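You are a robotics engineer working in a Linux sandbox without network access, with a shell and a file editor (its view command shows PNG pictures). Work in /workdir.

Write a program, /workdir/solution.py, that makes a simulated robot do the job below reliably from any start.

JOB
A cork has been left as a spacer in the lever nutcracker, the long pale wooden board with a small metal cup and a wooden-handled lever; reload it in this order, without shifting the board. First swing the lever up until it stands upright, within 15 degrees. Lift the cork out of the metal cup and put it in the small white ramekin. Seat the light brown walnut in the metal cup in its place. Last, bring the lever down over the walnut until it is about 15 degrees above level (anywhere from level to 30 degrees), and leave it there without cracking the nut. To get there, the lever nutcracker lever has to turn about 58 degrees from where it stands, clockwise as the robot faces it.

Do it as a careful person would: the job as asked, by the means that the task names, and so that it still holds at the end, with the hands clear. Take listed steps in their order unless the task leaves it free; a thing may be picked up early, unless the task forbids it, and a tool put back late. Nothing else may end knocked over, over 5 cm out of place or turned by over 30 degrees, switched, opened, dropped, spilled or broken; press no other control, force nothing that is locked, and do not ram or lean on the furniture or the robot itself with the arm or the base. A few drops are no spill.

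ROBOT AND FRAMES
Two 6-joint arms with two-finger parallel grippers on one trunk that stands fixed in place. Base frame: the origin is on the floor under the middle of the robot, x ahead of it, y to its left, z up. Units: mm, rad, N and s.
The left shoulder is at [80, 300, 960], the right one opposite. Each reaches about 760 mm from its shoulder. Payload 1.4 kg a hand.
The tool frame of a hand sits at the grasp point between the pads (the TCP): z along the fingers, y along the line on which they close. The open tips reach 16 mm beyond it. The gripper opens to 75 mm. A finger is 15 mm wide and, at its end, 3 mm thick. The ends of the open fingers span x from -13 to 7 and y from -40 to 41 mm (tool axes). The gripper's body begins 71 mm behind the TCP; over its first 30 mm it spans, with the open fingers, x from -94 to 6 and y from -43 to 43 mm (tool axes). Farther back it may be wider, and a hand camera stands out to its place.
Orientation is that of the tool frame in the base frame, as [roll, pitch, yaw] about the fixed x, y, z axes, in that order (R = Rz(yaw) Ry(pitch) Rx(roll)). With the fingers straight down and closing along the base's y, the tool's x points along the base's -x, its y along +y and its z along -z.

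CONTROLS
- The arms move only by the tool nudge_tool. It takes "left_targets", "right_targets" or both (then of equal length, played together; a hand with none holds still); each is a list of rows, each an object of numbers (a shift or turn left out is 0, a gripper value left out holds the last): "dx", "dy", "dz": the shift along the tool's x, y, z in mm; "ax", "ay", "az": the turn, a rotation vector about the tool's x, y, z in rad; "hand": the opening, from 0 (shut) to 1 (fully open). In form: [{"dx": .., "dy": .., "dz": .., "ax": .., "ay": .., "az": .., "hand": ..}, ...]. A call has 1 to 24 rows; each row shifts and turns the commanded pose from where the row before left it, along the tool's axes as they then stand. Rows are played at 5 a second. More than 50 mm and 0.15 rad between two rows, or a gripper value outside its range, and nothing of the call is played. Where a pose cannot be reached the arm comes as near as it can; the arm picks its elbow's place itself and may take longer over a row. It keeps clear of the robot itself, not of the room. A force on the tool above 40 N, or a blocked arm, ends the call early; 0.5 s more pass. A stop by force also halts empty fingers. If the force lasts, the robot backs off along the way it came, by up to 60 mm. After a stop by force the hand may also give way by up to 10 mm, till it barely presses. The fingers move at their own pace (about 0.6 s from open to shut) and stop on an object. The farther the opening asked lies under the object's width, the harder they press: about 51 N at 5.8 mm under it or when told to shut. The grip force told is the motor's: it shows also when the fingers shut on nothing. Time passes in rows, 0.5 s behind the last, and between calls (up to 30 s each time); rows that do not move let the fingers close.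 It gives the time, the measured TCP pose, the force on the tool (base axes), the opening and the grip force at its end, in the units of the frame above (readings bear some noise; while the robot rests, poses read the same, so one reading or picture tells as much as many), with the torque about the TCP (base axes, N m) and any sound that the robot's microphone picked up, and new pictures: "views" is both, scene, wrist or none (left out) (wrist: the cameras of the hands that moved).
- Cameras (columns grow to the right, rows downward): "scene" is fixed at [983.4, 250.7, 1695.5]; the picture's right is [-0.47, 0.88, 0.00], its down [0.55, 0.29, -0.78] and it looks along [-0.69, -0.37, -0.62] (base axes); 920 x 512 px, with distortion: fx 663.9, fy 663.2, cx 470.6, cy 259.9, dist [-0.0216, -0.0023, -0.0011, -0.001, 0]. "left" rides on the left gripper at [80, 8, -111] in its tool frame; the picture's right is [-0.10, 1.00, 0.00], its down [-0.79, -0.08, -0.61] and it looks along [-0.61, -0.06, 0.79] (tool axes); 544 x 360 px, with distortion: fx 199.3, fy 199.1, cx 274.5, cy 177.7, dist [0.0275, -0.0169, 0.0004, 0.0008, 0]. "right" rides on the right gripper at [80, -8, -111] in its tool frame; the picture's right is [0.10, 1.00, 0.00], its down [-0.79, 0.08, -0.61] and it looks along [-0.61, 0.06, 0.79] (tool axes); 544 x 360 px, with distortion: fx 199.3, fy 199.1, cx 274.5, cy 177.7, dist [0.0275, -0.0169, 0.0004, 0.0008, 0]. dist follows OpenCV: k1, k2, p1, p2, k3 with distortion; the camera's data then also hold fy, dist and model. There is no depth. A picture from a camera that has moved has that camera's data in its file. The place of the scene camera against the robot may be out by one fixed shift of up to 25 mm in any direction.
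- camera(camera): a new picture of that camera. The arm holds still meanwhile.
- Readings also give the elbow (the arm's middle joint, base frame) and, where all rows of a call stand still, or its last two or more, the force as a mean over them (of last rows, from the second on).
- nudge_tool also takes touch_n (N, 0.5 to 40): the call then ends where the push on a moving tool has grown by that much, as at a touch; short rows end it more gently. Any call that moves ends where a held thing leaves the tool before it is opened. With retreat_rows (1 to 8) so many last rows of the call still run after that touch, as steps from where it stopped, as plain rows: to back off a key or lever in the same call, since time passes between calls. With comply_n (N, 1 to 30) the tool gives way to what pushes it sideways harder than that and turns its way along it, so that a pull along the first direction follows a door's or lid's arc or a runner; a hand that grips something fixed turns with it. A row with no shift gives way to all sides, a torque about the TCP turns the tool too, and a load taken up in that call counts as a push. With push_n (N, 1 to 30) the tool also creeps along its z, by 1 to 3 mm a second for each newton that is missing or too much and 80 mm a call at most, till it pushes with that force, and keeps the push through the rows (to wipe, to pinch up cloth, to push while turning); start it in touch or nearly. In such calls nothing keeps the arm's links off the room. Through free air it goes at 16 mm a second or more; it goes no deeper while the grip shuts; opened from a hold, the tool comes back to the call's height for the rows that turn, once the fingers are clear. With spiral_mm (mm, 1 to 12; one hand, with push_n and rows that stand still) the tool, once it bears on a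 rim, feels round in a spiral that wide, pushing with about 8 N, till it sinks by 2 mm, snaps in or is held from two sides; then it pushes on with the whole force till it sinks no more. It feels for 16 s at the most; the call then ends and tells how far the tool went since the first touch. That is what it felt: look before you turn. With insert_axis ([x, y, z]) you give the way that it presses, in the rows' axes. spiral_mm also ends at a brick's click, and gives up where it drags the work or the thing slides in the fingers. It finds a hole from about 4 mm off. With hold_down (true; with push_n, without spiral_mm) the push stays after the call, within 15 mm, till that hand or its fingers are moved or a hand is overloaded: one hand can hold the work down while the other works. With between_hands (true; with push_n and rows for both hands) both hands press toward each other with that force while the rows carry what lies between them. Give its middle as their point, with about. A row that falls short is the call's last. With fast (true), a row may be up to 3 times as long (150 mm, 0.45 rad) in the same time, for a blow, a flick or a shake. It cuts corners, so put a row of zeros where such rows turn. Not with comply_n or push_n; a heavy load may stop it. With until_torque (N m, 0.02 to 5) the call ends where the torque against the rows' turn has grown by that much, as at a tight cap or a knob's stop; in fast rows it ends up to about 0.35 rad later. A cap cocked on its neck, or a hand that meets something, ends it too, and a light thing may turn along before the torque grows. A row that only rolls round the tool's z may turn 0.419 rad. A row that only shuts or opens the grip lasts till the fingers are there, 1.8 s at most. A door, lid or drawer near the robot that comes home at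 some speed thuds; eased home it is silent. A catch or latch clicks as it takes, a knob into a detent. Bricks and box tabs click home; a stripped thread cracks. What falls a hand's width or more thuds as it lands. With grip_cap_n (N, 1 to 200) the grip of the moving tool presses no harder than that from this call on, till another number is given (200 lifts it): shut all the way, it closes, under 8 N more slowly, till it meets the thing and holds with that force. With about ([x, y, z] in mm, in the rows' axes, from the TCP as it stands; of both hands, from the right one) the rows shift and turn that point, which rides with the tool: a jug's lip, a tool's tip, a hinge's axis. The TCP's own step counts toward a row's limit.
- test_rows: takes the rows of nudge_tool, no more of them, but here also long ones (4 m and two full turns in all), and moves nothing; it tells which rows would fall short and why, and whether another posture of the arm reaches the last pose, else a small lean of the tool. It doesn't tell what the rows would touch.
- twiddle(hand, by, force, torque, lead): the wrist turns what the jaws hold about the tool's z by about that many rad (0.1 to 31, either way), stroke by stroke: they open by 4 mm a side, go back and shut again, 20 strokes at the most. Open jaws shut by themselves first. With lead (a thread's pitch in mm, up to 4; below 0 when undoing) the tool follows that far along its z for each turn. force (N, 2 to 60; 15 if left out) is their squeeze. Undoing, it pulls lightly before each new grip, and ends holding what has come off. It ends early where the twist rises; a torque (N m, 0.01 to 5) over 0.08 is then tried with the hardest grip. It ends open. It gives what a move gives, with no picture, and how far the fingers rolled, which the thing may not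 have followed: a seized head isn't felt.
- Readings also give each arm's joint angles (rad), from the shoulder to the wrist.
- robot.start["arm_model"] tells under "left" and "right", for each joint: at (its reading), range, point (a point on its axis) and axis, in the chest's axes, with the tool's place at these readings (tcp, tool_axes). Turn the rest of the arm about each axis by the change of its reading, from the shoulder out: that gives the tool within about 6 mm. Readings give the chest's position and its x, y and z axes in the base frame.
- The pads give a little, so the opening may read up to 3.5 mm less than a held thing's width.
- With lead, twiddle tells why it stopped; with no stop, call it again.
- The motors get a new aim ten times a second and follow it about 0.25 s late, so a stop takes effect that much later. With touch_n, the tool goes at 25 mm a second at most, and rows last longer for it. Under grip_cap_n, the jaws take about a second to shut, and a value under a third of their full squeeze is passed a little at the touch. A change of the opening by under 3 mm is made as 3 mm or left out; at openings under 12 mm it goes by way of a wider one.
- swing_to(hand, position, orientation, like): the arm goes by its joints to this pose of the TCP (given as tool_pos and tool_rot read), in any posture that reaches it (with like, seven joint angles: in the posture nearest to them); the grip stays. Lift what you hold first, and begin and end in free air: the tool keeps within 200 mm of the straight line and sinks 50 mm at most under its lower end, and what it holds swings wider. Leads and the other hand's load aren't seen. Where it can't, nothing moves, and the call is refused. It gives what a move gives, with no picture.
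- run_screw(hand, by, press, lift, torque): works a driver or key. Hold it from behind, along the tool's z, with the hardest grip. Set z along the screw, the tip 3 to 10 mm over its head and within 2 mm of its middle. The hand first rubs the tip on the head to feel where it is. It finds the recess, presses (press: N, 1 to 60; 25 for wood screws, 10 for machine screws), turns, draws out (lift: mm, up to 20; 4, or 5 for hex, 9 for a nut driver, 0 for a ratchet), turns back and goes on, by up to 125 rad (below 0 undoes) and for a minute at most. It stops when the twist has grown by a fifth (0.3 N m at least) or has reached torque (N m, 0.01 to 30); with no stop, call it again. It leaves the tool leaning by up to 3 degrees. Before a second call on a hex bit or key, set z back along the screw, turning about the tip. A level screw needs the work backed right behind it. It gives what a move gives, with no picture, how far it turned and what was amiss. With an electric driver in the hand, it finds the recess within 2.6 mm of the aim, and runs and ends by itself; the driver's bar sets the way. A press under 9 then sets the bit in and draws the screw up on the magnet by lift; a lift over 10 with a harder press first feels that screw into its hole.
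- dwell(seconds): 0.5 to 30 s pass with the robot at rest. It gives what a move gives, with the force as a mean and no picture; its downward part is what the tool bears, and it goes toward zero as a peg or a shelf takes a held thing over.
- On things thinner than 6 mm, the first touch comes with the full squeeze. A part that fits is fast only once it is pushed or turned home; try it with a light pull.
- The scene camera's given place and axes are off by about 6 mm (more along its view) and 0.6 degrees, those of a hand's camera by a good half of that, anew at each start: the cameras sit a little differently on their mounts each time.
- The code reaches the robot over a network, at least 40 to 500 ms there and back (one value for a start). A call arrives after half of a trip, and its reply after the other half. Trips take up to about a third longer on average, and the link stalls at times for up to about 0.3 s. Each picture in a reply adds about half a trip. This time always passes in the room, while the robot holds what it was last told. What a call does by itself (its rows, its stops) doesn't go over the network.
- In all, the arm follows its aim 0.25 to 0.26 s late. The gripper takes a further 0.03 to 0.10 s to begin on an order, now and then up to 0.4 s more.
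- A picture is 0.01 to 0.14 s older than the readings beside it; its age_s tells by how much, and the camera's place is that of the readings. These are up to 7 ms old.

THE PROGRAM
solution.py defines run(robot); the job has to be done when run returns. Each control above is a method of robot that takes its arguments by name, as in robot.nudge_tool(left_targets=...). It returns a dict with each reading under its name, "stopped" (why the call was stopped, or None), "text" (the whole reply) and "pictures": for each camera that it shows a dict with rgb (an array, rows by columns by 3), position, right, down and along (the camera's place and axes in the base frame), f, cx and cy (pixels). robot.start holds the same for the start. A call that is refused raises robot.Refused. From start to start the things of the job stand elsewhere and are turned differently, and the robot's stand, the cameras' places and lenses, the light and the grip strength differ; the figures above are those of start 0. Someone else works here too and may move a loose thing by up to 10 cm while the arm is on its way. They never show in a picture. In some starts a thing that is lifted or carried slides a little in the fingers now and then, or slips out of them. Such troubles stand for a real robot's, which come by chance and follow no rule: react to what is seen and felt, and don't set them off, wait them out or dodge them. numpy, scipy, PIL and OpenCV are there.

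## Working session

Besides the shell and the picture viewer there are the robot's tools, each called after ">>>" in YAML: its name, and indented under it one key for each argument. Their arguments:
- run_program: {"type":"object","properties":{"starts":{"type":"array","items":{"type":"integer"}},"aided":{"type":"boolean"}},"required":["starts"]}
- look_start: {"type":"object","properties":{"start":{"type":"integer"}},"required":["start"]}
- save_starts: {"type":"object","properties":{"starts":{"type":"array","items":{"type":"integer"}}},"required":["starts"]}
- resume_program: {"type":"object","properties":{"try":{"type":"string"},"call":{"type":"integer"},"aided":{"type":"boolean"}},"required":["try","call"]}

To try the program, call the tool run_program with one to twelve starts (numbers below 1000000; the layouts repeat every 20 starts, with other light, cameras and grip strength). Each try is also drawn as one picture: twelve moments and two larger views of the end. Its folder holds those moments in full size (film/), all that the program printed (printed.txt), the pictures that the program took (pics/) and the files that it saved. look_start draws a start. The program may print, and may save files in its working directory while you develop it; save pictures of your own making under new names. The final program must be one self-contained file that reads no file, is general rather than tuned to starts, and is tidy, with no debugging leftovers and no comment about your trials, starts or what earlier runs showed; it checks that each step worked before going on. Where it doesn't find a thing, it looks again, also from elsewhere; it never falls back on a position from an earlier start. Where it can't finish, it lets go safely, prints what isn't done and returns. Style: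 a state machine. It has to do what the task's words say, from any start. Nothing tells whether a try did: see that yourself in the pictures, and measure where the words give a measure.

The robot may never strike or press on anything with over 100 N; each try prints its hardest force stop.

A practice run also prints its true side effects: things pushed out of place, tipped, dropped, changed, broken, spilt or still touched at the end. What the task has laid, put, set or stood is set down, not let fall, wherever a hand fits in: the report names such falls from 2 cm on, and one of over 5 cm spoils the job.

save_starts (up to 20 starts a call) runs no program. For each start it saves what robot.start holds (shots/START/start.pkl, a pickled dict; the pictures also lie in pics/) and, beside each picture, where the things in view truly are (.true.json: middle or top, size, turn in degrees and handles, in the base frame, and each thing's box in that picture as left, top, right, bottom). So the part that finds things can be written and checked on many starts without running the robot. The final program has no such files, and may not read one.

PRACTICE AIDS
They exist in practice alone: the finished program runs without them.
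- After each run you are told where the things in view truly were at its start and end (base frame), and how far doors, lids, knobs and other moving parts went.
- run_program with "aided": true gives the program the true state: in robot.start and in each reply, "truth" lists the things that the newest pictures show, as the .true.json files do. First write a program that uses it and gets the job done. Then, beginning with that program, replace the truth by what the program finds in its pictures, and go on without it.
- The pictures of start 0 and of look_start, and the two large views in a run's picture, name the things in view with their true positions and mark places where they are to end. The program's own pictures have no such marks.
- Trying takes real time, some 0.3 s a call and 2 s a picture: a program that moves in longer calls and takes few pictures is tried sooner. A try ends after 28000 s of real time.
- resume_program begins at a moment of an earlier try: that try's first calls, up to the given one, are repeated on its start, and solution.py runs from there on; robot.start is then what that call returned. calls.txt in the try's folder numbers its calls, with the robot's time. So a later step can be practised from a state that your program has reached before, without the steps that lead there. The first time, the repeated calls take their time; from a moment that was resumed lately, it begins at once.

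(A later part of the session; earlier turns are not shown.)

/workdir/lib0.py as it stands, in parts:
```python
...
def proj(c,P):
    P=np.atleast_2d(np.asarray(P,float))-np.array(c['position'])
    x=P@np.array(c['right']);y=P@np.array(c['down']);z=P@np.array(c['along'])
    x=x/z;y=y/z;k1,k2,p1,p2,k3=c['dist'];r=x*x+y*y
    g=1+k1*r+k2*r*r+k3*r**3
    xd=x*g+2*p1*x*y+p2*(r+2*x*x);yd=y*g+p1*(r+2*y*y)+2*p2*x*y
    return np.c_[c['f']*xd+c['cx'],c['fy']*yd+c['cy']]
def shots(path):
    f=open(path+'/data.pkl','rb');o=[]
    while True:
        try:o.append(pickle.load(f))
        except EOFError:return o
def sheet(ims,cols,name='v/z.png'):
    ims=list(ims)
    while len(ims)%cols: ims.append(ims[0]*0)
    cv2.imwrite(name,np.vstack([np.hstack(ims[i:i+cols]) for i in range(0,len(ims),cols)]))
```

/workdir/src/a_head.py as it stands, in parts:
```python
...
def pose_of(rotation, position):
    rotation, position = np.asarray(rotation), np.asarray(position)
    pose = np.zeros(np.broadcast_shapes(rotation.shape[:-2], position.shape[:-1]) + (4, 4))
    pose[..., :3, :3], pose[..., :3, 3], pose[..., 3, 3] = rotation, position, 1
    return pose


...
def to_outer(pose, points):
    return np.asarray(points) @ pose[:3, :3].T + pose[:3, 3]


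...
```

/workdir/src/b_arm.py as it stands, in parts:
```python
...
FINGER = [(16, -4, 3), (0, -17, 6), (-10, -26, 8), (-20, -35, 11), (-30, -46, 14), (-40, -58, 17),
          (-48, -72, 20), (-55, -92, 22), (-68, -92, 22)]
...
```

```bash
cd /workdir && cat src/d_plan.py collect.py lib0.py
```

```text
# ---------------------------------------------------------------- planning

@dataclass
class Thing:
    """A loose thing: its middle, the height of what it rests on and, for the cork, its axis."""
    middle: np.ndarray
    axis: np.ndarray = None


class World:
    """What is known of the counter, in the base frame."""

    def __init__(self):
        self.cracker = None
        self.lever = None
        self.things = {}
        self.clutter = []

    @property
    def counter(self):
        return self.cracker[2, 3]

    def gaps(self, points, ignore=(), levers=None):
        """Distances of points from the things that stand on the counter, and from what lies flat."""
        local = to_inner(self.cracker, points)
        flat = np.minimum(local[..., 2], box_distance(local, BOARD_MIDDLE, BOARD_HALF))
        standing = [box_distance(local, [0, 0, 45], [22, 14, 25]), 160 - local[..., 0]]
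        for angle in [self.lever] if levers is None else levers:
            on_lever = to_inner(lever_frame(angle), local)
            standing += [box_distance(on_lever, [0, 80, 0], [9, 85, 5]),
                         box_distance(on_lever, [0, 212, 0], [0, 45, 0]) - HANDLE_RADIUS - 1]
        for name, thing in self.things.items():
            if name == "ramekin":
                foot = thing.middle - RAMEKIN_HEIGHT / 2 * Z
                standing.append(ring_distance(points, foot, RAMEKIN_RADIUS - 5, RAMEKIN_RADIUS, RAMEKIN_HEIGHT))
            elif name not in ignore:
                standing.append(length(points - thing.middle) - 22)
        standing += [length(points - middle) - radius for middle, radius in self.clutter]
        return np.min(standing, 0), flat


TIP_BALLS = 10


def clearance(world, arm, joints, opening, ignore=(), levers=None, tips_down=False):
    """The least gap between the arm and the world. With tips_down the fingertips may near the surface."""
    middles, radii = arm.balls(joints, opening)
    standing, flat = world.gaps(middles, ignore, levers)
    if tips_down:
        flat = flat + np.where(length(middles - arm.tool_at(joints)[..., None, :3, 3]) < 50, 18, 0)
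    return (np.minimum(standing, flat - 4) - radii).min(-1)


def gap_between(arm, joints, opening, other, other_joints, other_opening):
    """The least gap between each of one arm's postures and all given postures of the other."""
    middles, radii = arm.balls(np.atleast_2d(joints), opening)
    others, other_radii = other.balls(np.atleast_2d(other_joints), other_opening)
    other_radii = np.tile(other_radii, len(others))
    return np.array([((cdist(one, others.reshape(-1, 3)) - other_radii).min(1) - radii).min() for one in middles])


def find_route(world, arm, other, goal, ignore=()):
    """Joint waypoints to a goal that keep the arm and its load clear of the world and the other arm."""
    start = arm.joints

    def gaps(joints):
        load = np.minimum(*world.gaps(arm.tool_at(joints)[:, :3, 3], ignore)) - 25
        return np.min([clearance(world, arm, joints, arm.opening, ignore), load,
                       gap_between(arm, joints, arm.opening, other, other.joints, other.opening) - 35], 0)

    end_gaps = gaps(np.array([start, goal])) - 3
    end_places = arm.balls(np.array([start, goal]), arm.opening)[0]

    def is_clear(a, b):
        joints = np.linspace(a, b, int(np.abs(b - a).max() / 0.05) + 3)
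        gone = length(arm.balls(joints, arm.opening)[0][:, None] - end_places).mean(-1)
        return np.all(gaps(joints) >= np.minimum((end_gaps + 0.12 * gone).min(1), 35))

    if is_clear(start, goal):
        return np.array([goal])
    random = np.random.default_rng(0)
    shares = random.uniform(0, 1, (500, 1))
    vias = start + shares * (goal - start) + random.normal(0, 0.4, (500, 6)) * random.uniform(0.2, 1, (500, 1))
    vias = vias[(arm.room(vias) > 0) & (arm.tool_at(vias)[:, 0, 3] > 250)]
    vias = vias[gaps(vias) > 30]
    detours = length(arm.balls(vias, arm.opening)[0][:, None] - end_places).mean(-1).sum(-1)
    for via in vias[np.argsort(detours)]:
        if is_clear(start, via) and is_clear(via, goal):
            return np.array([via, goal])
    raise Setback(f"there is no clear way for the {arm.side} arm")


@dataclass
class Reach:
    """A way to bring a point between the fingers down onto a target."""
    arm: Arm
    axes: np.ndarray
    gap: float
    merit: float


def approach(axes, target, grip, rise):
    """Tool poses from the one with its point grip on a target, up by rise and then back to see it."""
    back = axes[..., :, 2] * [1, 1, 0]
    return np.stack([pose_of(axes, target - axes @ grip + up * Z - away * back)
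                     for up, away in ((0, 0), (rise, 0), (rise + 14, 40), (rise + 42, 95))], -3)


def plan_reach(world, arm, target, grip, opening, choices, ignore, rise=18):
    """Of the given tool attitudes, the one that reaches a target from above with the most room."""
    joints = arm.solve(approach(choices, target, grip, rise))
    room = arm.room(joints).min(1)
    choices, joints, room = choices[room > 0], joints[room > 0], room[room > 0]
    if not len(choices):
        return Reach(arm, None, -np.inf, -np.inf)
    gap = clearance(world, arm, joints, opening, ignore, tips_down=True).min(1)
    camera_height = choices[:, 2] @ [80, 0, -111]
    merit = (np.minimum(gap, 16) + 0.15 * np.minimum(gap, 30) + 15 * np.minimum(room, 0.2)
             + 0.05 * np.minimum(camera_height, 80) - np.abs(joints[:, 0, 4:]).sum(1))
    best = merit.argmax()
    return Reach(arm, choices[best], gap[best], merit[best])


LEVER_GRIP_RADIUS = 190.0
HANDLE_OPENING = 56.0
PRESSING_TIP = np.array([4.0, 0.0, 16.0])


def lever_grip(cracker, angle, back=0.0):
    """The right hand's pose on the handle, with the fingers across it."""
    slant = np.radians(25)
    axes = turn(slant * Z) @ np.column_stack([-Y, -Z, X])
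    return cracker @ lever_frame(angle) @ pose_of(axes, LEVER_GRIP_RADIUS * Y + (10 - back) * axes[:, 2])


def plan_hold(world, left, right, lowest, force):
    """The left hand's pose for pressing on the board's free end, clear of the lever and the right hand."""
    levers = lowest + np.radians([0, 12, 24, 40])
    sweep = right.solve(np.array([lever_grip(world.cracker, angle) for angle in levers]
                                 + [lever_grip(world.cracker, lowest, 65)]))
    choices = attitudes(range(-90, 61, 15), range(-10, 61, 10), range(-50, 1, 10))
    spots = to_outer(world.cracker, [[0, 242, 20], [-20, 242, 20], [-10, 225, 20]])
    poses = np.concatenate([pose_of(choices, spot - choices @ PRESSING_TIP) for spot in spots])
    joints = left.solve(np.stack([poses, shifted(poses, 50 * Z)], 1))
    room = left.room(joints).min(1)
    poses, joints, room = poses[room > 0.05], joints[room > 0.05], room[room > 0.05]
    usable = [left.room(left.pressing(pose, -force * Z, to_outer(pose, PRESSING_TIP))) > 0.03 for pose in poses]
    poses, joints, room = poses[usable], joints[usable], room[usable]
    if not len(poses):
        raise Setback("the left hand cannot reach the board")
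    middles, radii = left.balls(joints, 0)
    standing = (world.gaps(middles, levers=levers)[0] - radii).min((1, 2))
    overall = clearance(world, left, joints, 0, levers=levers, tips_down=True).min(1)
    others = gap_between(left, joints[:, 0], 0, right, sweep, HANDLE_OPENING)
    gaps = np.array([standing, overall + 12, others - 20])
    merit = (-5 * np.log(np.exp(-gaps / 5).sum(0)) + 15 * np.minimum(room, 0.2)
             - 15 * poses[:, 2, 2] - np.abs(joints[:, 0, 5]))
    best = merit.argmax()
    return poses[best], (overall[best], standing[best], others[best], joints[best, 0])


import pickle,time
np.set_printoptions(suppress=True,precision=1,linewidth=200)
class Rig:
    def __init__(s,robot):
        s.robot=robot;s.reading=robot.start;s.left=Arm(s,'left');s.right=Arm(s,'right');s.T={t['name']:t for t in robot.start['truth']};s.out=[]
    def nudge(s,**kw):
        s.reading=s.robot.nudge_tool(**kw); s.T.update({t['name']:t for t in s.reading['truth']}); return s.reading
    def snap(s,tag,arms,views='wrist'):
        r=s.nudge(**{a.side+'_targets':[{}] for a in arms},views=views); s.out.append((tag,dict(r),dict(s.T))); pickle.dump(s.out[-1],open('data.pkl','ab'))
def run(robot):
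    log=open('log.txt','w')
    g=Rig(robot);L,R=g.left,g.right;T=g.T;oth={L:R,R:L}
    w=World();w.cracker=pose_of(np.eye(3),np.array(T['lever nutcracker lever']['pivot'])-PIVOT);w.lever=np.radians(30)
    w.things={n:Thing(np.array(T[n]['centre'])) for n in ['ramekin','walnut']};w.clutter=[(np.array(T['lime']['centre']),32)]
    def travel(a,P): a.follow(find_route(w,a,oth[a],a.solve(P)),45)
    home={a:pose_of(attitude(-a.sign*25,35),[330,a.sign*220,1150]) for a in (L,R)}
    for a in (L,R):
        P=a.pose;a.straight(shifted(P,max(0,1010-P[2,3])*Z),40)
    for t in (85,65):
        for a in (L,R): travel(a,pose_of(attitude(0,t),[380,300*a.sign,1200]))
        g.snap('calib',(L,R))
    for a in (L,R): travel(a,home[a])
    g.snap('home',(L,R),'both')
    P,i=plan_hold(w,L,R,w.lever,25);L.set_fingers(0);travel(L,shifted(P,50*Z));g.snap('hold',(L,))
    L.straight(shifted(P,10*Z));tip=to_outer(P,PRESSING_TIP)
    k=min(1,0.3/np.abs(L.pressing(P,-25*Z,tip)-L.solve(P)).max());L.follow([L.pressing(P,-k*f*Z,tip) for f in (0,3,6,12,18,25)],10)
    print('hold',L.pose[:3,3]-P[:3,3],g.reading['left_contact_force'],file=log)
    R.set_fingers(HANDLE_OPENING);travel(R,lever_grip(w.cracker,w.lever,65));g.snap('prelever',(L,R));R.go_exactly(lever_grip(w.cracker,w.lever));R.set_fingers(0)
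    rel=np.linalg.inv(w.cracker@lever_frame(w.lever))@R.pose
    def ang():
        p=to_inner(w.cracker,R.pose[:3,3])-PIVOT;return np.arctan2(p[2],p[1])-np.arctan2(rel[2,3],rel[1,3])
    def cmd(a,f):
        F=w.cracker@lever_frame(a);return R.pressing(F@rel,f*F[:3,2],to_outer(F,230*Y))
    def rep(b,f): print(f"{np.degrees(b):.0f} f{f:.1f} read {np.degrees(ang()):.1f} true",T['lever nutcracker lever']['now'],T['lever nutcracker lever']['pivot'],g.reading['right_contact_force'],R.opening,file=log,flush=True)
    a0=ang()
    for f in (8,10,12,14,16,18,20,22):
        R.follow([cmd(a0,f)],10);rep(a0,f)
        if ang()>a0+.07: break
    for i in range(8):
        b=min(ang()+.2,1.63);R.follow([cmd(x,f) for x in np.linspace(a0,b,4)[1:]],10);rep(b,f);a0=b;f+=(b-ang())*20
        if ang()>1.6: break
    R.follow([cmd(ang(),0)],10);R.set_fingers(HANDLE_OPENING);rep(b,0);w.lever=ang();R.straight(lever_grip(w.cracker,w.lever,65))
    g.snap('postlever',(L,R))
    L.follow([L.pressing(P,-f*Z,tip) for f in (18,12,6,0)],12);L.straight(shifted(P,50*Z))
    for a in (R,L): travel(a,home[a]);a.set_fingers(0)
    g.snap('home2',(L,R),'both');w.things={n:Thing(np.array(T[n]['centre'])) for n in ['ramekin','walnut']}
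    cup=to_outer(w.cracker,CUP_FLOOR);A=attitudes(range(-120,121,10),range(-10,60,4));B=attitudes(range(50,121,10),range(-10,20,5),(-20,-30))
    for a in (L,R):
        for tag,tg,op,ch,ig in [('cork',cup+35*Z,34,A,()),('side',cup+35*Z,34,B,()),('ramekin',w.things['ramekin'].middle+18*Z,22,attitudes(range(-90,91,10),[52]),()),('walnut',w.things['walnut'].middle,52,A,('walnut',))]:
            rise=48 if tag=='ramekin' else 18;c=plan_reach(w,a,tg,np.array([0,0,8.]),op,ch,ig,rise);print(tag,a.side,c.gap,file=log)
            if c.gap<-3 or (tag,a.side) in [('side','left'),('ramekin','right')]: continue
            P=approach(c.axes,tg,8*Z,rise)
            a.set_fingers(op);travel(a,P[3]);g.snap(tag,(a,))
            a.go_exactly(P[2]);print('  settle',a.pose[:3,3]-P[2][:3,3],(a.joints-a.solve(P[2]))*1000,a.lead_up*1000,a.lead_down*1000,file=log);g.snap(tag,(a,));a.straight(P[3])
        travel(a,home[a])
import pickle,json,os,numpy as np,cv2
def load(s):
    d=pickle.load(open(f'shots/{s}/start.pkl','rb'))
    T={}
    for c in ['scene','left','right']:
        for t in json.load(open(f'shots/{s}/pics/000_{c}.true.json'))['things']:
            T.setdefault(t['name'],t)
    return d,T
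def proj(c,P):
    P=np.atleast_2d(np.asarray(P,float))-np.array(c['position'])
    x=P@np.array(c['right']);y=P@np.array(c['down']);z=P@np.array(c['along'])
    x=x/z;y=y/z;k1,k2,p1,p2,k3=c['dist'];r=x*x+y*y
    g=1+k1*r+k2*r*r+k3*r**3
    xd=x*g+2*p1*x*y+p2*(r+2*x*x);yd=y*g+p1*(r+2*y*y)+2*p2*x*y
    return np.c_[c['f']*xd+c['cx'],c['fy']*yd+c['cy']]
def shots(path):
    f=open(path+'/data.pkl','rb');o=[]
    while True:
        try:o.append(pickle.load(f))
        except EOFError:return o
def sheet(ims,cols,name='v/z.png'):
    ims=list(ims)
    while len(ims)%cols: ims.append(ims[0]*0)
    cv2.imwrite(name,np.vstack([np.hstack(ims[i:i+cols]) for i in range(0,len(ims),cols)]))
```

```bash
cd /workdir && for s in 17 3 6 8; do echo == $s; cat runs/009_start$s/log.txt | cut -c1-220; done
```

```text
== 17
hold [ 0.9  1.4 -0.2] [-2.4, 0.4, 16.8]
30 f8.0 read 32.6 true -28.8 [660.0, -194.0, 970.0] [-1.5, 2.7, -6.5] 20.7
30 f10.0 read 34.0 true -29.9 [660.0, -194.0, 970.0] [-5.1, 1.5, -7.7] 20.7
45 f10.0 read 49.4 true -46.0 [661.0, -194.0, 970.0] [3.2, 7.4, -6.5] 20.7
61 f8.6 read 63.3 true -61.4 [660.0, -194.0, 970.0] [3.5, 8.3, -4.8] 20.7
75 f7.8 read 75.6 true -75.1 [660.0, -194.0, 970.0] [2.7, 9.2, -1.9] 20.7
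87 f7.5 read 88.6 true -89.7 [660.0, -194.0, 970.0] [4.5, 6.8, -1.6] 20.7
93 f7.0 read 93.4 true -95.0 [660.0, -194.0, 970.0] [6.0, 7.4, 0.7] 20.7
93 f0.0 read 91.6 true -95.0 [660.0, -194.0, 970.0] [-0.7, -0.3, 0.0] 55.9
cork left -inf
side left -inf
ramekin left 7.881451066550957
  settle [-0.5 -0.3 -0.1] [-2.   0.8 -2.8  5.5  4.1 -1.2] [4.  9.7 7.  5.  2.5 4. ] [-2.  -7.  -6.9 -5.  -5.  -5.4]
walnut left -inf
cork right 2.0674201597674937
  settle [2.5 3.  0.3] [ -1.9  -1.1   9.1 -25.2  19.6  -0.6] [  1.3  21.7 -16.2  56.2 -19.7 -10.6] [  0.4  -7.8 -41.8  60.2 -30.4 -15.7]
side right -inf
ramekin right -inf
walnut right 17.960283009554473
  settle [ 6.2  1.8 -3.3] [  2.   -1.9  21.6 -43.8   5.1  -1.6] [  0.5  25.6 -67.2  74.2 -19.7  -0.4] [  0.5  -1.7 -56.2  78.8 -40.1  -7.7]
== 3
hold [-2.5  4.2 -7. ] [0.5, -1.0, 24.3]
30 f8.0 read 34.4 true -32.6 [510.0, -194.0, 970.0] [-0.4, 0.7, -6.0] 23.0
46 f8.0 read 51.0 true -49.3 [510.0, -194.0, 970.0] [0.4, 5.7, -5.9] 23.0
62 f6.2 read 65.7 true -64.3 [510.0, -194.0, 970.0] [-1.8, 3.6, -3.3] 23.0
77 f5.1 read 79.8 true -78.5 [510.0, -194.0, 970.0] [0.8, 5.4, -2.9] 23.0
91 f4.2 read 93.8 true -92.7 [511.0, -194.0, 970.0] [0.1, 3.3, -3.4] 23.0
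91 f0.0 read 93.7 true -93.8 [511.0, -194.0, 970.0] [2.0, 1.6, 0.7] 56.0
cork left 8.792515940399795
  settle [-0.2  0.5  0.4] [ 0.8  1.5 -6.4  9.  -0.4 -2.6] [ -0.   15.    4.5 -10.7   0.3   4. ] [-1.5 -7.  10.9 -0.5 -6.6 -3.6]
side left -inf
ramekin left 7.881451066550949
  settle [-0.3  0.3 -0.8] [-0.3  2.8 -2.7  5.6  1.5  2.5] [ 7.  11.4 -3.2 -2.2 -1.1  5.3] [-1.5 -7.  -0.4  3.4 -9.2 -3.6]
walnut left 17.370927151668866
  settle [ 0.6 -0.3  0.8] [ 0.8  1.1 -3.9  0.9 -1.3  0.8] [ 7.  16.8 -3.2  7.5 -1.1  4.5] [ -1.5  -7.  -17.1   3.4  -7.9  -3.6]
cork right 3.087176480905441
  settle [0.5 0.5 0.3] [-0.4  2.  -4.6  2.3  1.9  3.7] [ 4.  11.2  2.9  5.   1.9  3. ] [-4.  -8.9 -3.3 -8.1 -5.  -9.5]
side right 17.0
  settle [-0.4 -0.2  0.4] [-1.2 -0.1 -2.4  2.8  2.8  5.2] [ 2.  11.9  5.6 -2.7 -1.4 -2.2] [-1.5 -8.9  3.2 -4.4 -3.9 -8.6]
ramekin right -inf
walnut right 17.183165043156393
  settle [ 0.2 -0.3 -0.6] [ 0.4  2.7 -0.8  0.3 -1.  -7.2] [ 2.  11.   7.3 -3.  -1.4 -2.2] [-2.9 -8.9  4.1 -7.7 -1.6 -2.2]
== 6
hold [-0.2  2.1 -5.1] [1.8, -0.9, 24.3]
30 f8.0 read 35.2 true -35.5 [560.0, -269.0, 970.0] [0.1, 2.1, -7.2] 23.0
47 f8.0 read 52.8 true -52.3 [560.0, -269.0, 970.0] [0.1, 2.7, -6.7] 23.0
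64 f5.9 read 69.7 true -68.4 [560.0, -269.0, 970.0] [1.2, 3.4, -4.4] 23.0
81 f4.0 read 85.9 true -83.4 [561.0, -269.0, 970.0] [0.1, 2.1, 0.2] 23.0
93 f2.3 read 97.8 true -94.3 [561.0, -269.0, 970.0] [1.4, 1.3, -0.9] 23.0
93 f0.0 read 98.0 true -95.0 [562.0, -269.0, 970.0] [1.9, 0.3, -1.7] 55.8
cork left -inf
side left -inf
ramekin left 7.881451066550977
  settle [ 0.4 -0.3 -0.8] [-0.2  3.3 -1.7  0.  -1.   2.1] [0.5 9.2 4.3 3.4 2.7 0.9] [-3.6 -9.6 -9.2 -1.3 -2.7 -2.5]
walnut left -3.0026444490563335
cork right 0.9999999999999716
  settle [ 0.1  1.9 -0.3] [  3.7  -6.1  12.7 -11.9  -0.1   1.6] [ -5.    2.1 -18.3  -3.5   5.2   1.6] [-1.4  3.  -5.5  8.4  0.7 -4. ]
side right 16.467725579328008
  settle [-0.7 -0.2  0.1] [ -0.9  -9.9  16.4 -11.2   2.2   0.4] [  4.   25.2 -21.9  -3.5   3.1   1.6] [-1.4  3.  -5.5 12.2  0.7 -4. ]
ramekin right -inf
walnut right 18.906000732233906
  settle [ 1.  -0.2  0.2] [-0.6  0.5 -1.5 -2.5 -0.2 -0.6] [-2.  11.1 -0.3  3.   2.2  8.3] [ -1.4  -6.9 -13.1   3.8  -4.5  -4. ]
== 8
hold [-3.2  6.8 -9.3] [-1.9, -0.1, 22.8]
30 f8.0 read 33.0 true -32.5 [560.0, -229.0, 970.0] [-5.2, -0.7, -6.0] 23.2
30 f10.0 read 35.4 true -34.6 [560.0, -229.0, 970.0] [-3.3, 0.7, -5.4] 23.2
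47 f10.0 read 53.3 true -51.7 [561.0, -229.0, 970.0] [1.8, 6.7, -8.6] 23.2
65 f7.7 read 70.1 true -67.7 [562.0, -229.0, 970.0] [1.2, 6.0, -3.5] 23.2
82 f5.9 read 86.0 true -82.6 [563.0, -229.0, 970.0] [3.0, 6.1, -1.3] 23.2
93 f4.3 read 97.9 true -93.8 [563.0, -229.0, 970.0] [7.9, 5.0, -2.0] 23.2
93 f0.0 read 97.8 true -94.8 [563.0, -229.0, 970.0] [4.9, 1.5, 0.0] 56.2
cork left -inf
side left -inf
ramekin left 7.881451066550997
  settle [ 0.7 -0.2  0.5] [ 0.2  1.9 -3.2 -0.1 -0.8  1. ] [-2.9  4.3  4.4  2.4  3.1 -0.1] [-3.1 -7.  -0.1 -2.8 -2.3 -6.6]
walnut left -inf
cork right 1.292095725484785
  settle [ 0.   0.3 -0.1] [ 1.8  1.8 -2.5  1.7 -3.4  0.1] [-2.5 12.4  8.4  0.9  1.6 -0.4] [ -2.8 -13.7 -10.4 -11.8   6.8  -3.9]
side right 17.000000000000057
  settle [0.6 0.  0.8] [-0.7 -4.4  6.  -9.4  0.8  1. ] [-3.1  2.  -4.9 -7.5  3.3 -4.5] [ -0.9 -15.5   0.9   0.9   6.8  -5.1]
ramekin right -inf
walnut right 6.309925541435815
```

```bash
cd /workdir && cat > /tmp/a.py <<'E'
import sys;sys.path.insert(0,'/workdir')
from lib0 import *
S=shots('runs/009_start17')
ims=[]
for tag,r,T in S:
    for k,c in r['pictures'].items():
        if k=='scene':continue
        im=cv2.cvtColor(np.array(c['rgb']),cv2.COLOR_RGB2BGR).copy();cv2.putText(im,tag+' '+k,(5,15),0,.5,(0,0,255));ims.append(im)
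print(len(ims));sheet(ims[:12],3,'v/z.png');sheet(ims[12:],3,'v/z2.png')
print({k:v for k,v in c.items() if k!='rgb'});print(S[-1][2])
E
python /tmp/a.py
```

```text
19
{'position': array([ 441.1, -302.6, 1031.4]), 'right': array([-0.0943,  0.9951, -0.0321]), 'down': array([0.4794, 0.0737, 0.8745]), 'along': array([ 0.8725,  0.0672, -0.484 ]), 'f': 199.3, 'cx': 274.5, 'cy': 177.7, 'fy': 199.1, 'dist': array([ 0.0275, -0.0169,  0.0004,  0.0008,  0.    ]), 'model': 'radial', 'age_s': 0.123}
{'lever nutcracker lever': {'name': 'lever nutcracker lever', 'centre': [660.0, -207.0, 1122.0], 'handles': [[660.0, -213.0, 1185.0]], 'moves': 'turns', 'axis': [-1.0, 0.0, 0.0], 'pivot': [660.0, -194.0, 970.0], 'now': -95.0, 'shut_open': [-95.0, 6.0]}, 'bottle cork': {'name': 'bottle cork', 'centre': [660.0, -156.0, 955.0], 'size': [22.0, 21.0, 40.0], 'yaw': 90.0, 'tilt': 0, 'foot_top_z': [935.0, 975.0]}, 'ramekin': {'name': 'ramekin', 'centre': [578.0, 213.0, 933.0], 'size': [86.0, 82.0, 45.0], 'yaw': -138.0, 'tilt': 0, 'foot_top_z': [910.0, 955.0]}, 'walnut': {'name': 'walnut', 'centre': [570.0, -296.0, 924.0], 'size': [34.0, 31.0, 31.0], 'yaw': -124.0, 'tilt': 22, 'foot_top_z': [902.0, 945.0]}, 'nutcracker cup': {'name': 'nutcracker cup', 'top': [660.0, -156.0, 935.0], 'size': [34.0, 34.0], 'yaw': -180.0}, 'lime': {'name': 'lime', 'centre': [620.0, -448.0, 933.0], 'size': [59.0, 48.0, 46.0], 'yaw': 90.0, 'tilt': 0, 'foot_top_z': [910.0, 956.0]}, 'top baking drawer': {'name': 'top baking drawer', 'centre': [687.0, 450.0, 781.0], 'handles': [[448.0, 450.0, 808.0]], 'moves': 'slides', 'axis': [-1.0, 0.0, 0.0], 'now': 0.0, 'shut_open': [0.0, 430.0]}, 'lever nutcracker': {'name': 'lever nutcracker', 'centre': [660.0, -76.0, 945.0], 'size': [90.0, 295.0, 70.0], 'yaw': -180.0, 'tilt': 0,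 'foot_top_z': [910.0, 980.0]}, 'bench cloth': {'name': 'bench cloth', 'centre': [598.0, 622.0, 911.0], 'corners': [[494.0, 712.0, 911.0], [509.0, 515.0, 911.0], [707.0, 529.0, 911.0], [692.0, 726.0, 911.0]], 'top_z': 911.0, 'own_corners': [[707.0, 529.0, 911.0], [692.0, 726.0, 911.0], [494.0, 712.0, 911.0], [509.0, 515.0, 911.0]], 'lies_open': 1.0}, 'kitchen scale tare button': {'name': 'kitchen scale tare button', 'centre': [784.0, 395.0, 929.0], 'handles': [[784.0, 395.0, 931.0]], 'moves': 'slides', 'axis': [0.0, 0.0, -1.0], 'now': -0.0, 'shut_open': [0.0, 2.0]}, 'third baking drawer': {'name': 'third baking drawer', 'centre': [686.0, 450.0, 636.0], 'handles': [[448.0, 450.0, 670.0]], 'moves': 'slides', 'axis': [-1.0, 0.0, 0.0], 'now': 0.0, 'shut_open': [0.0, 430.0]}, 'medium mixing bowl': {'name': 'medium mixing bowl', 'centre': [652.0, -327.0, 557.0], 'size': [210.0, 200.0, 96.0], 'yaw': -94.0, 'tilt': 0, 'foot_top_z': [509.0, 605.0]}, 'juice glass': {'name': 'juice glass', 'centre': [790.0, -458.0, 953.0], 'size': [68.0, 65.0, 85.0], 'yaw': 90.0, 'tilt': 0, 'foot_top_z': [910.0, 995.0]}, 'bowl cupboard right door': {'name': 'bowl cupboard right door', 'centre': [490.0, -499.0, 511.0], 'handles': [[448.0, -340.0, 743.0]], 'moves': 'turns', 'axis': [0.0, 0.0, 1.0], 'pivot': [483.0, -695.0, 150.0], 'now': 0.0, 'shut_open': [0.0, 95.0]}, 'bowl cupboard left door': {'name': 'bowl cupboard left door', 'centre': [490.0, -101.0, 511.0], 'handles': [[448.0, -260.0, 743.0]], 'moves': 'turns', 'axis': [0.0, 0.0, -1.0], 'pivot': [483.0, 96.0, 150.0], 'now': 0.0, 'shut_open': [0.0, 95.0]}, 'coffee mill drawer': {'name': 'coffee mill drawer', 'centre': [878.0, 230.0, 950.0], 'size': [98.0, 135.0, 56.0], 'yaw': -90.0, 'tilt': 0, 'foot_top_z': [922.0, 978.0], 'handles': [[816.0, 230.0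, 951.0]]}, 'hand coffee mill crank': {'name': 'hand coffee mill crank', 'centre': [901.0, 160.0, 1108.0], 'handles': [[900.0, 140.0, 1125.0]], 'moves': 'turns', 'axis': [0.0, 0.0, -1.0], 'pivot': [900.0, 230.0, 1080.0], 'now': -0.0, 'shut_open': [0.0, 360.0]}, 'hand coffee mill': {'name': 'hand coffee mill', 'centre': [900.0, 230.0, 995.0], 'size': [150.0, 150.0, 170.0], 'yaw': -90.0, 'tilt': 0, 'foot_top_z': [910.0, 1080.0]}, 'half orange': {'name': 'half orange', 'centre': [910.0, -178.0, 935.0], 'size': [74.0, 70.0, 38.0], 'yaw': 90.0, 'tilt': 0, 'foot_top_z': [916.0, 954.0]}, 'small plastic board': {'name': 'small plastic board', 'centre': [950.0, -178.0, 913.0], 'size': [100.0, 200.0, 6.0], 'yaw': 90.0, 'tilt': 0, 'foot_top_z': [910.0, 916.0]}, 'kitchen scale': {'name': 'kitchen scale', 'centre': [870.0, 450.0, 919.0], 'size': [170.0, 220.0, 18.0], 'yaw': -90.0, 'tilt': 0, 'foot_top_z': [910.0, 928.0]}, 'lever orange press': {'name': 'lever orange press', 'centre': [913.0, -308.0, 1022.0], 'size': [150.0, 295.0, 225.0], 'yaw': -90.0, 'tilt': 0, 'foot_top_z': [910.0, 1135.0]}, 'bean cup': {'name': 'bean cup', 'centre': [1100.0, -48.0, 940.0], 'size': [70.0, 67.0, 60.0], 'yaw': 90.0, 'tilt': 0, 'foot_top_z': [910.0, 970.0]}, 'lever orange press lever': {'name': 'lever orange press lever', 'centre': [1014.0, -308.0, 1292.0], 'handles': [[1003.0, -308.0, 1399.0]], 'moves': 'turns', 'axis': [0.0, -1.0, 0.0], 'pivot': [1038.0, -308.0, 1128.0], 'now': -80.0, 'shut_open': [-80.0, 16.0]}}
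```

View /workdir/v/z.png

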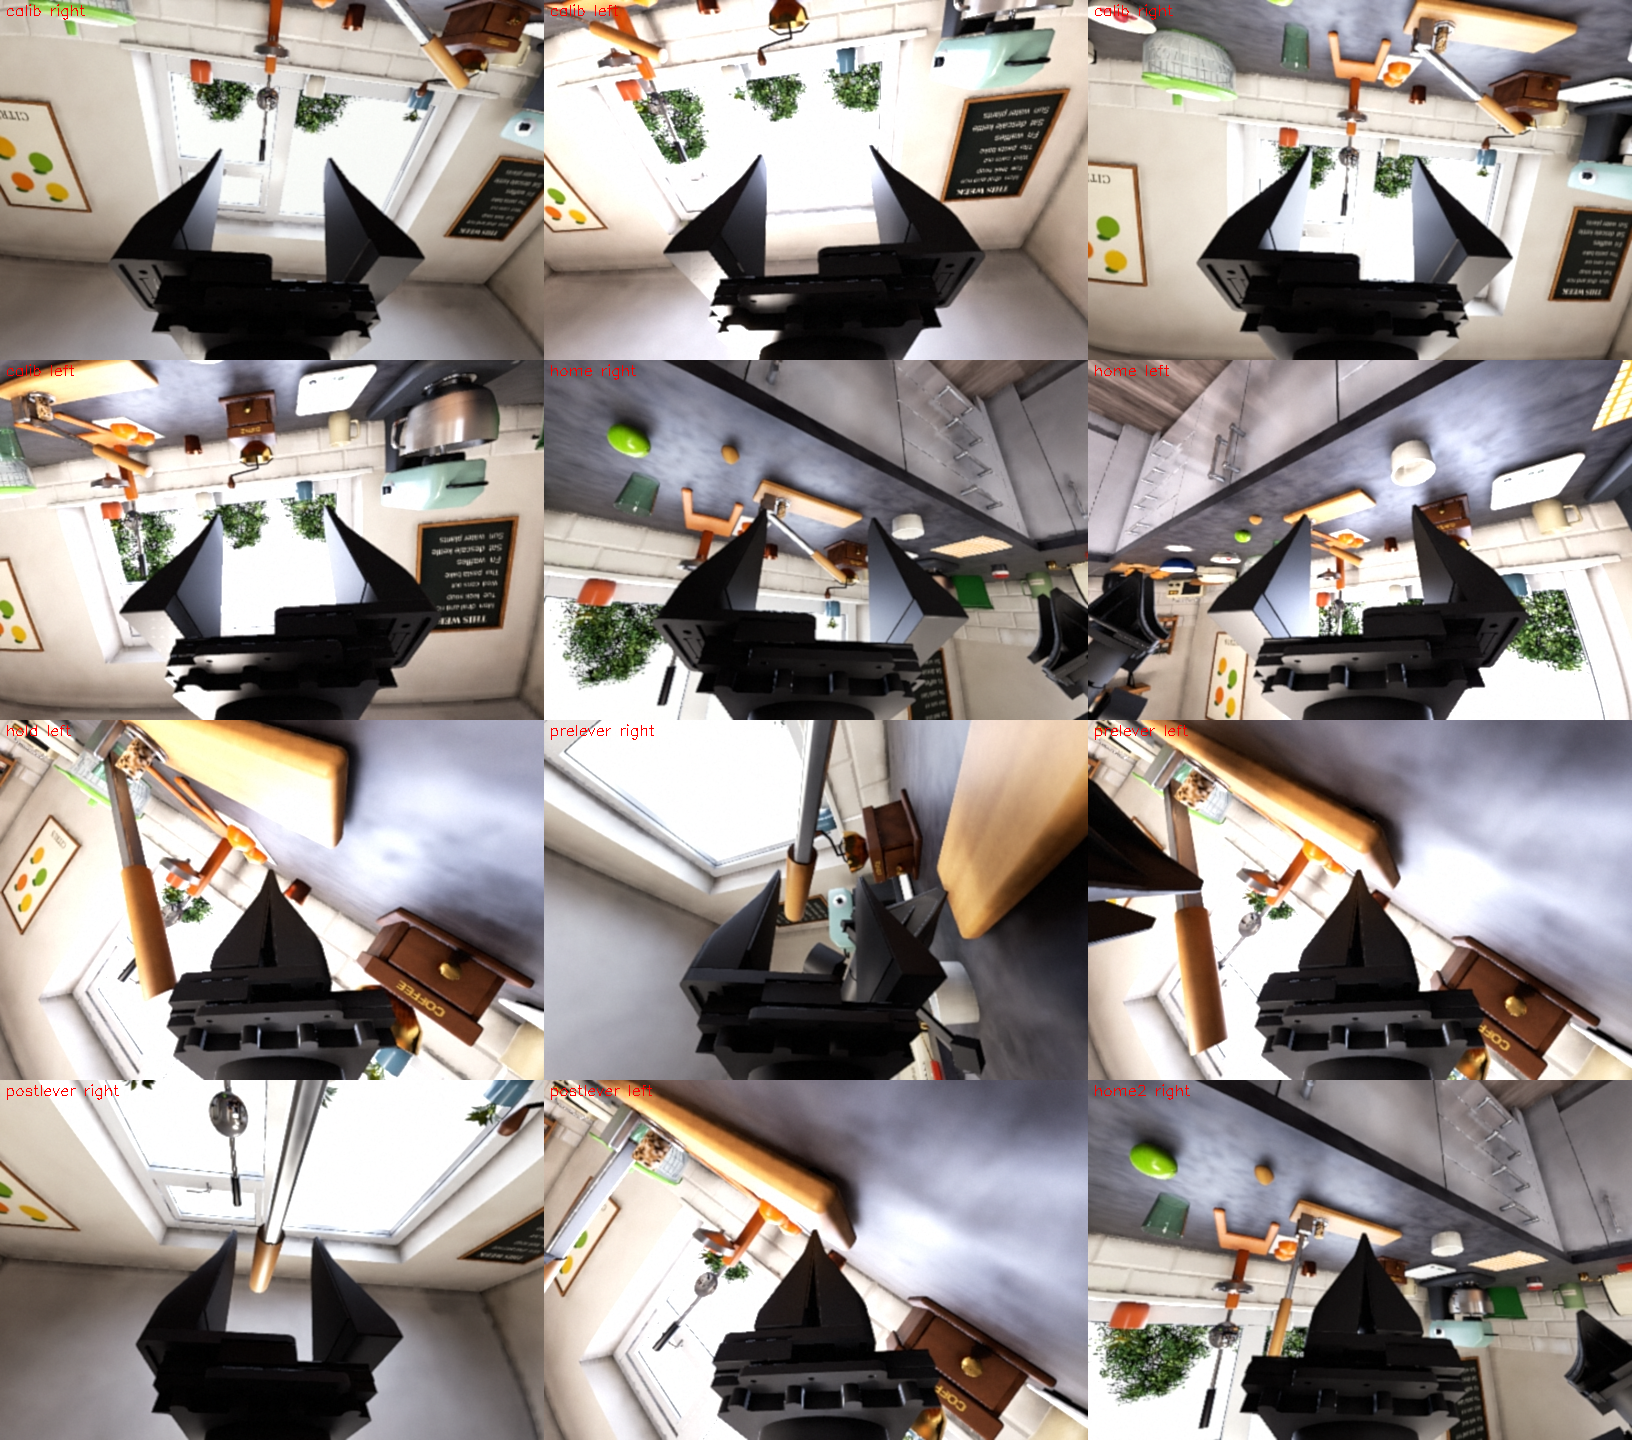

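View /workdir/v/z2.png

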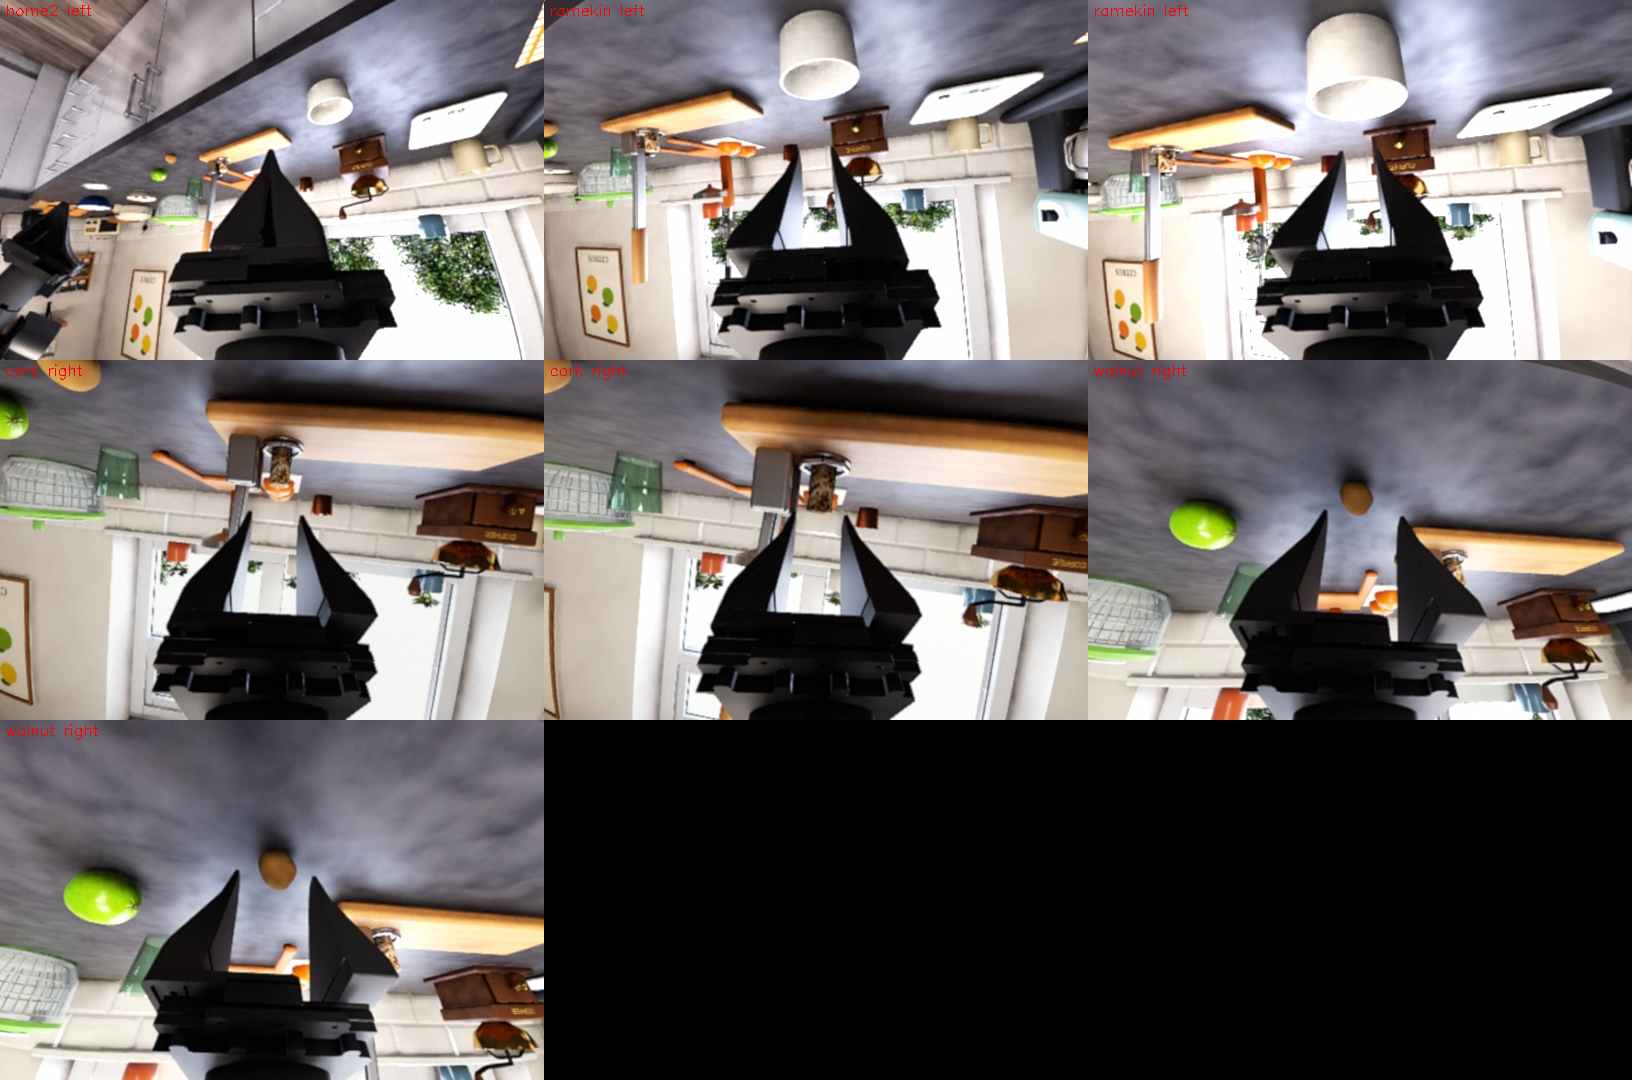

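```bash
cd /workdir && cat > lib1.py <<'E'
import glob,pickle,os
from lib0 import *
def alldata():
    D={}
    for p in sorted(glob.glob('runs/00[89]_start*')):
        if os.path.exists(p+'/data.pkl'): D[int(p.split('start')[1])]=shots(p)
    return D
def bgr(c): return cv2.cvtColor(np.array(c['rgb']),cv2.COLOR_RGB2BGR).copy()
def label(im,t): cv2.putText(im,str(t),(5,15),0,.5,(0,0,255));return im
E
cat > /tmp/a.py <<'E'
import sys;sys.path.insert(0,'/workdir')
from lib1 import *
D=alldata();ims=[]
for s,S in D.items():
    prev=None
    for tag,r,T in S:
        for k,c in r['pictures'].items():
            if tag in('cork','side') and prev==(tag,k):
                im=cv2.resize(bgr(c)[0:200,135:415],None,fx=1.45,fy=1.45,interpolation=cv2.INTER_CUBIC)[::-1,::-1].copy();ims.append(label(im,f'{s} {tag} {k}'))
            prev=(tag,k)
print(len(ims));sheet(ims[:20],4)
E
python /tmp/a.py
```

```text
28
```

View /workdir/v/z.png

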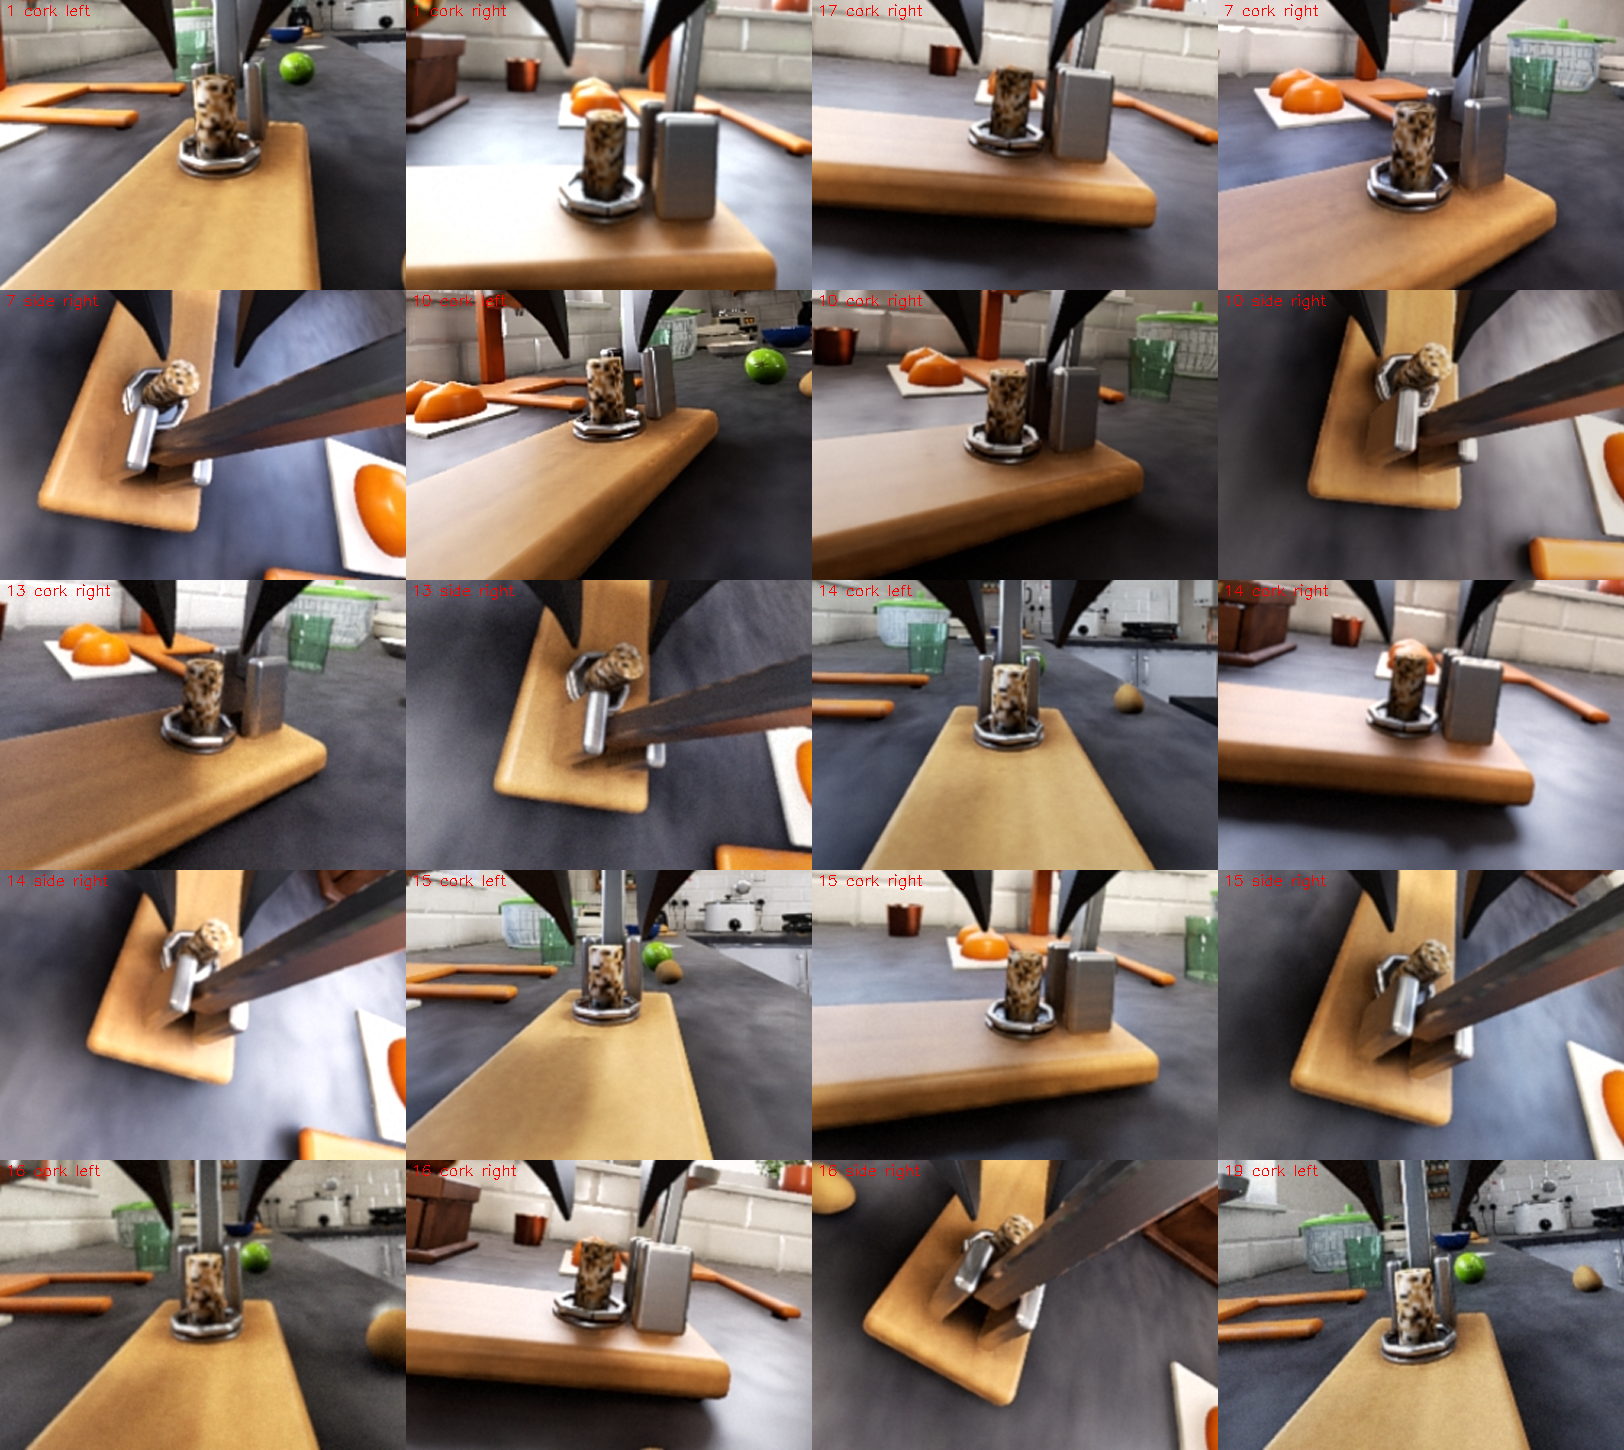

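```bash
cd /workdir && cat > /tmp/a.py <<'E'
import sys;sys.path.insert(0,'/workdir')
from lib1 import *
exec(open('src/a_head.py').read());exec(open('src/b_arm.py').read())
D=alldata();ims=[]
for s in (1,17,3,6):
    tag,r,T=D[s][0]
    for k in ('left','right'):
        c=r['pictures'][k];P=pose_of(Rotation.from_euler('xyz',r[k+'_tool_rot']).as_matrix(),r[k+'_tool_pos'])
        yy,zz=np.meshgrid(np.arange(-80,80,.2),np.arange(30,-90,-.33))
        uv=proj(c,to_outer(P,np.c_[np.full(yy.size,7),yy.ravel(),zz.ravel()])).reshape(yy.shape+(2,)).astype('f4')
        im=cv2.remap(bgr(c),uv[...,0],uv[...,1],cv2.INTER_CUBIC);im=(255*(im/255.)**.5).astype('u1')
        for z,b,t in FINGER:
            for sd in(-1,1):
                for y in (37.5,37.5+t): cv2.circle(im,(int((sd*y+80)*5),int((30-z)*3)),2,(0,0,255),-1)
        ims.append(label(im,f'{s} {k}'))
sheet(ims,2)
E
python /tmp/a.py
```

```text
(no output)
```

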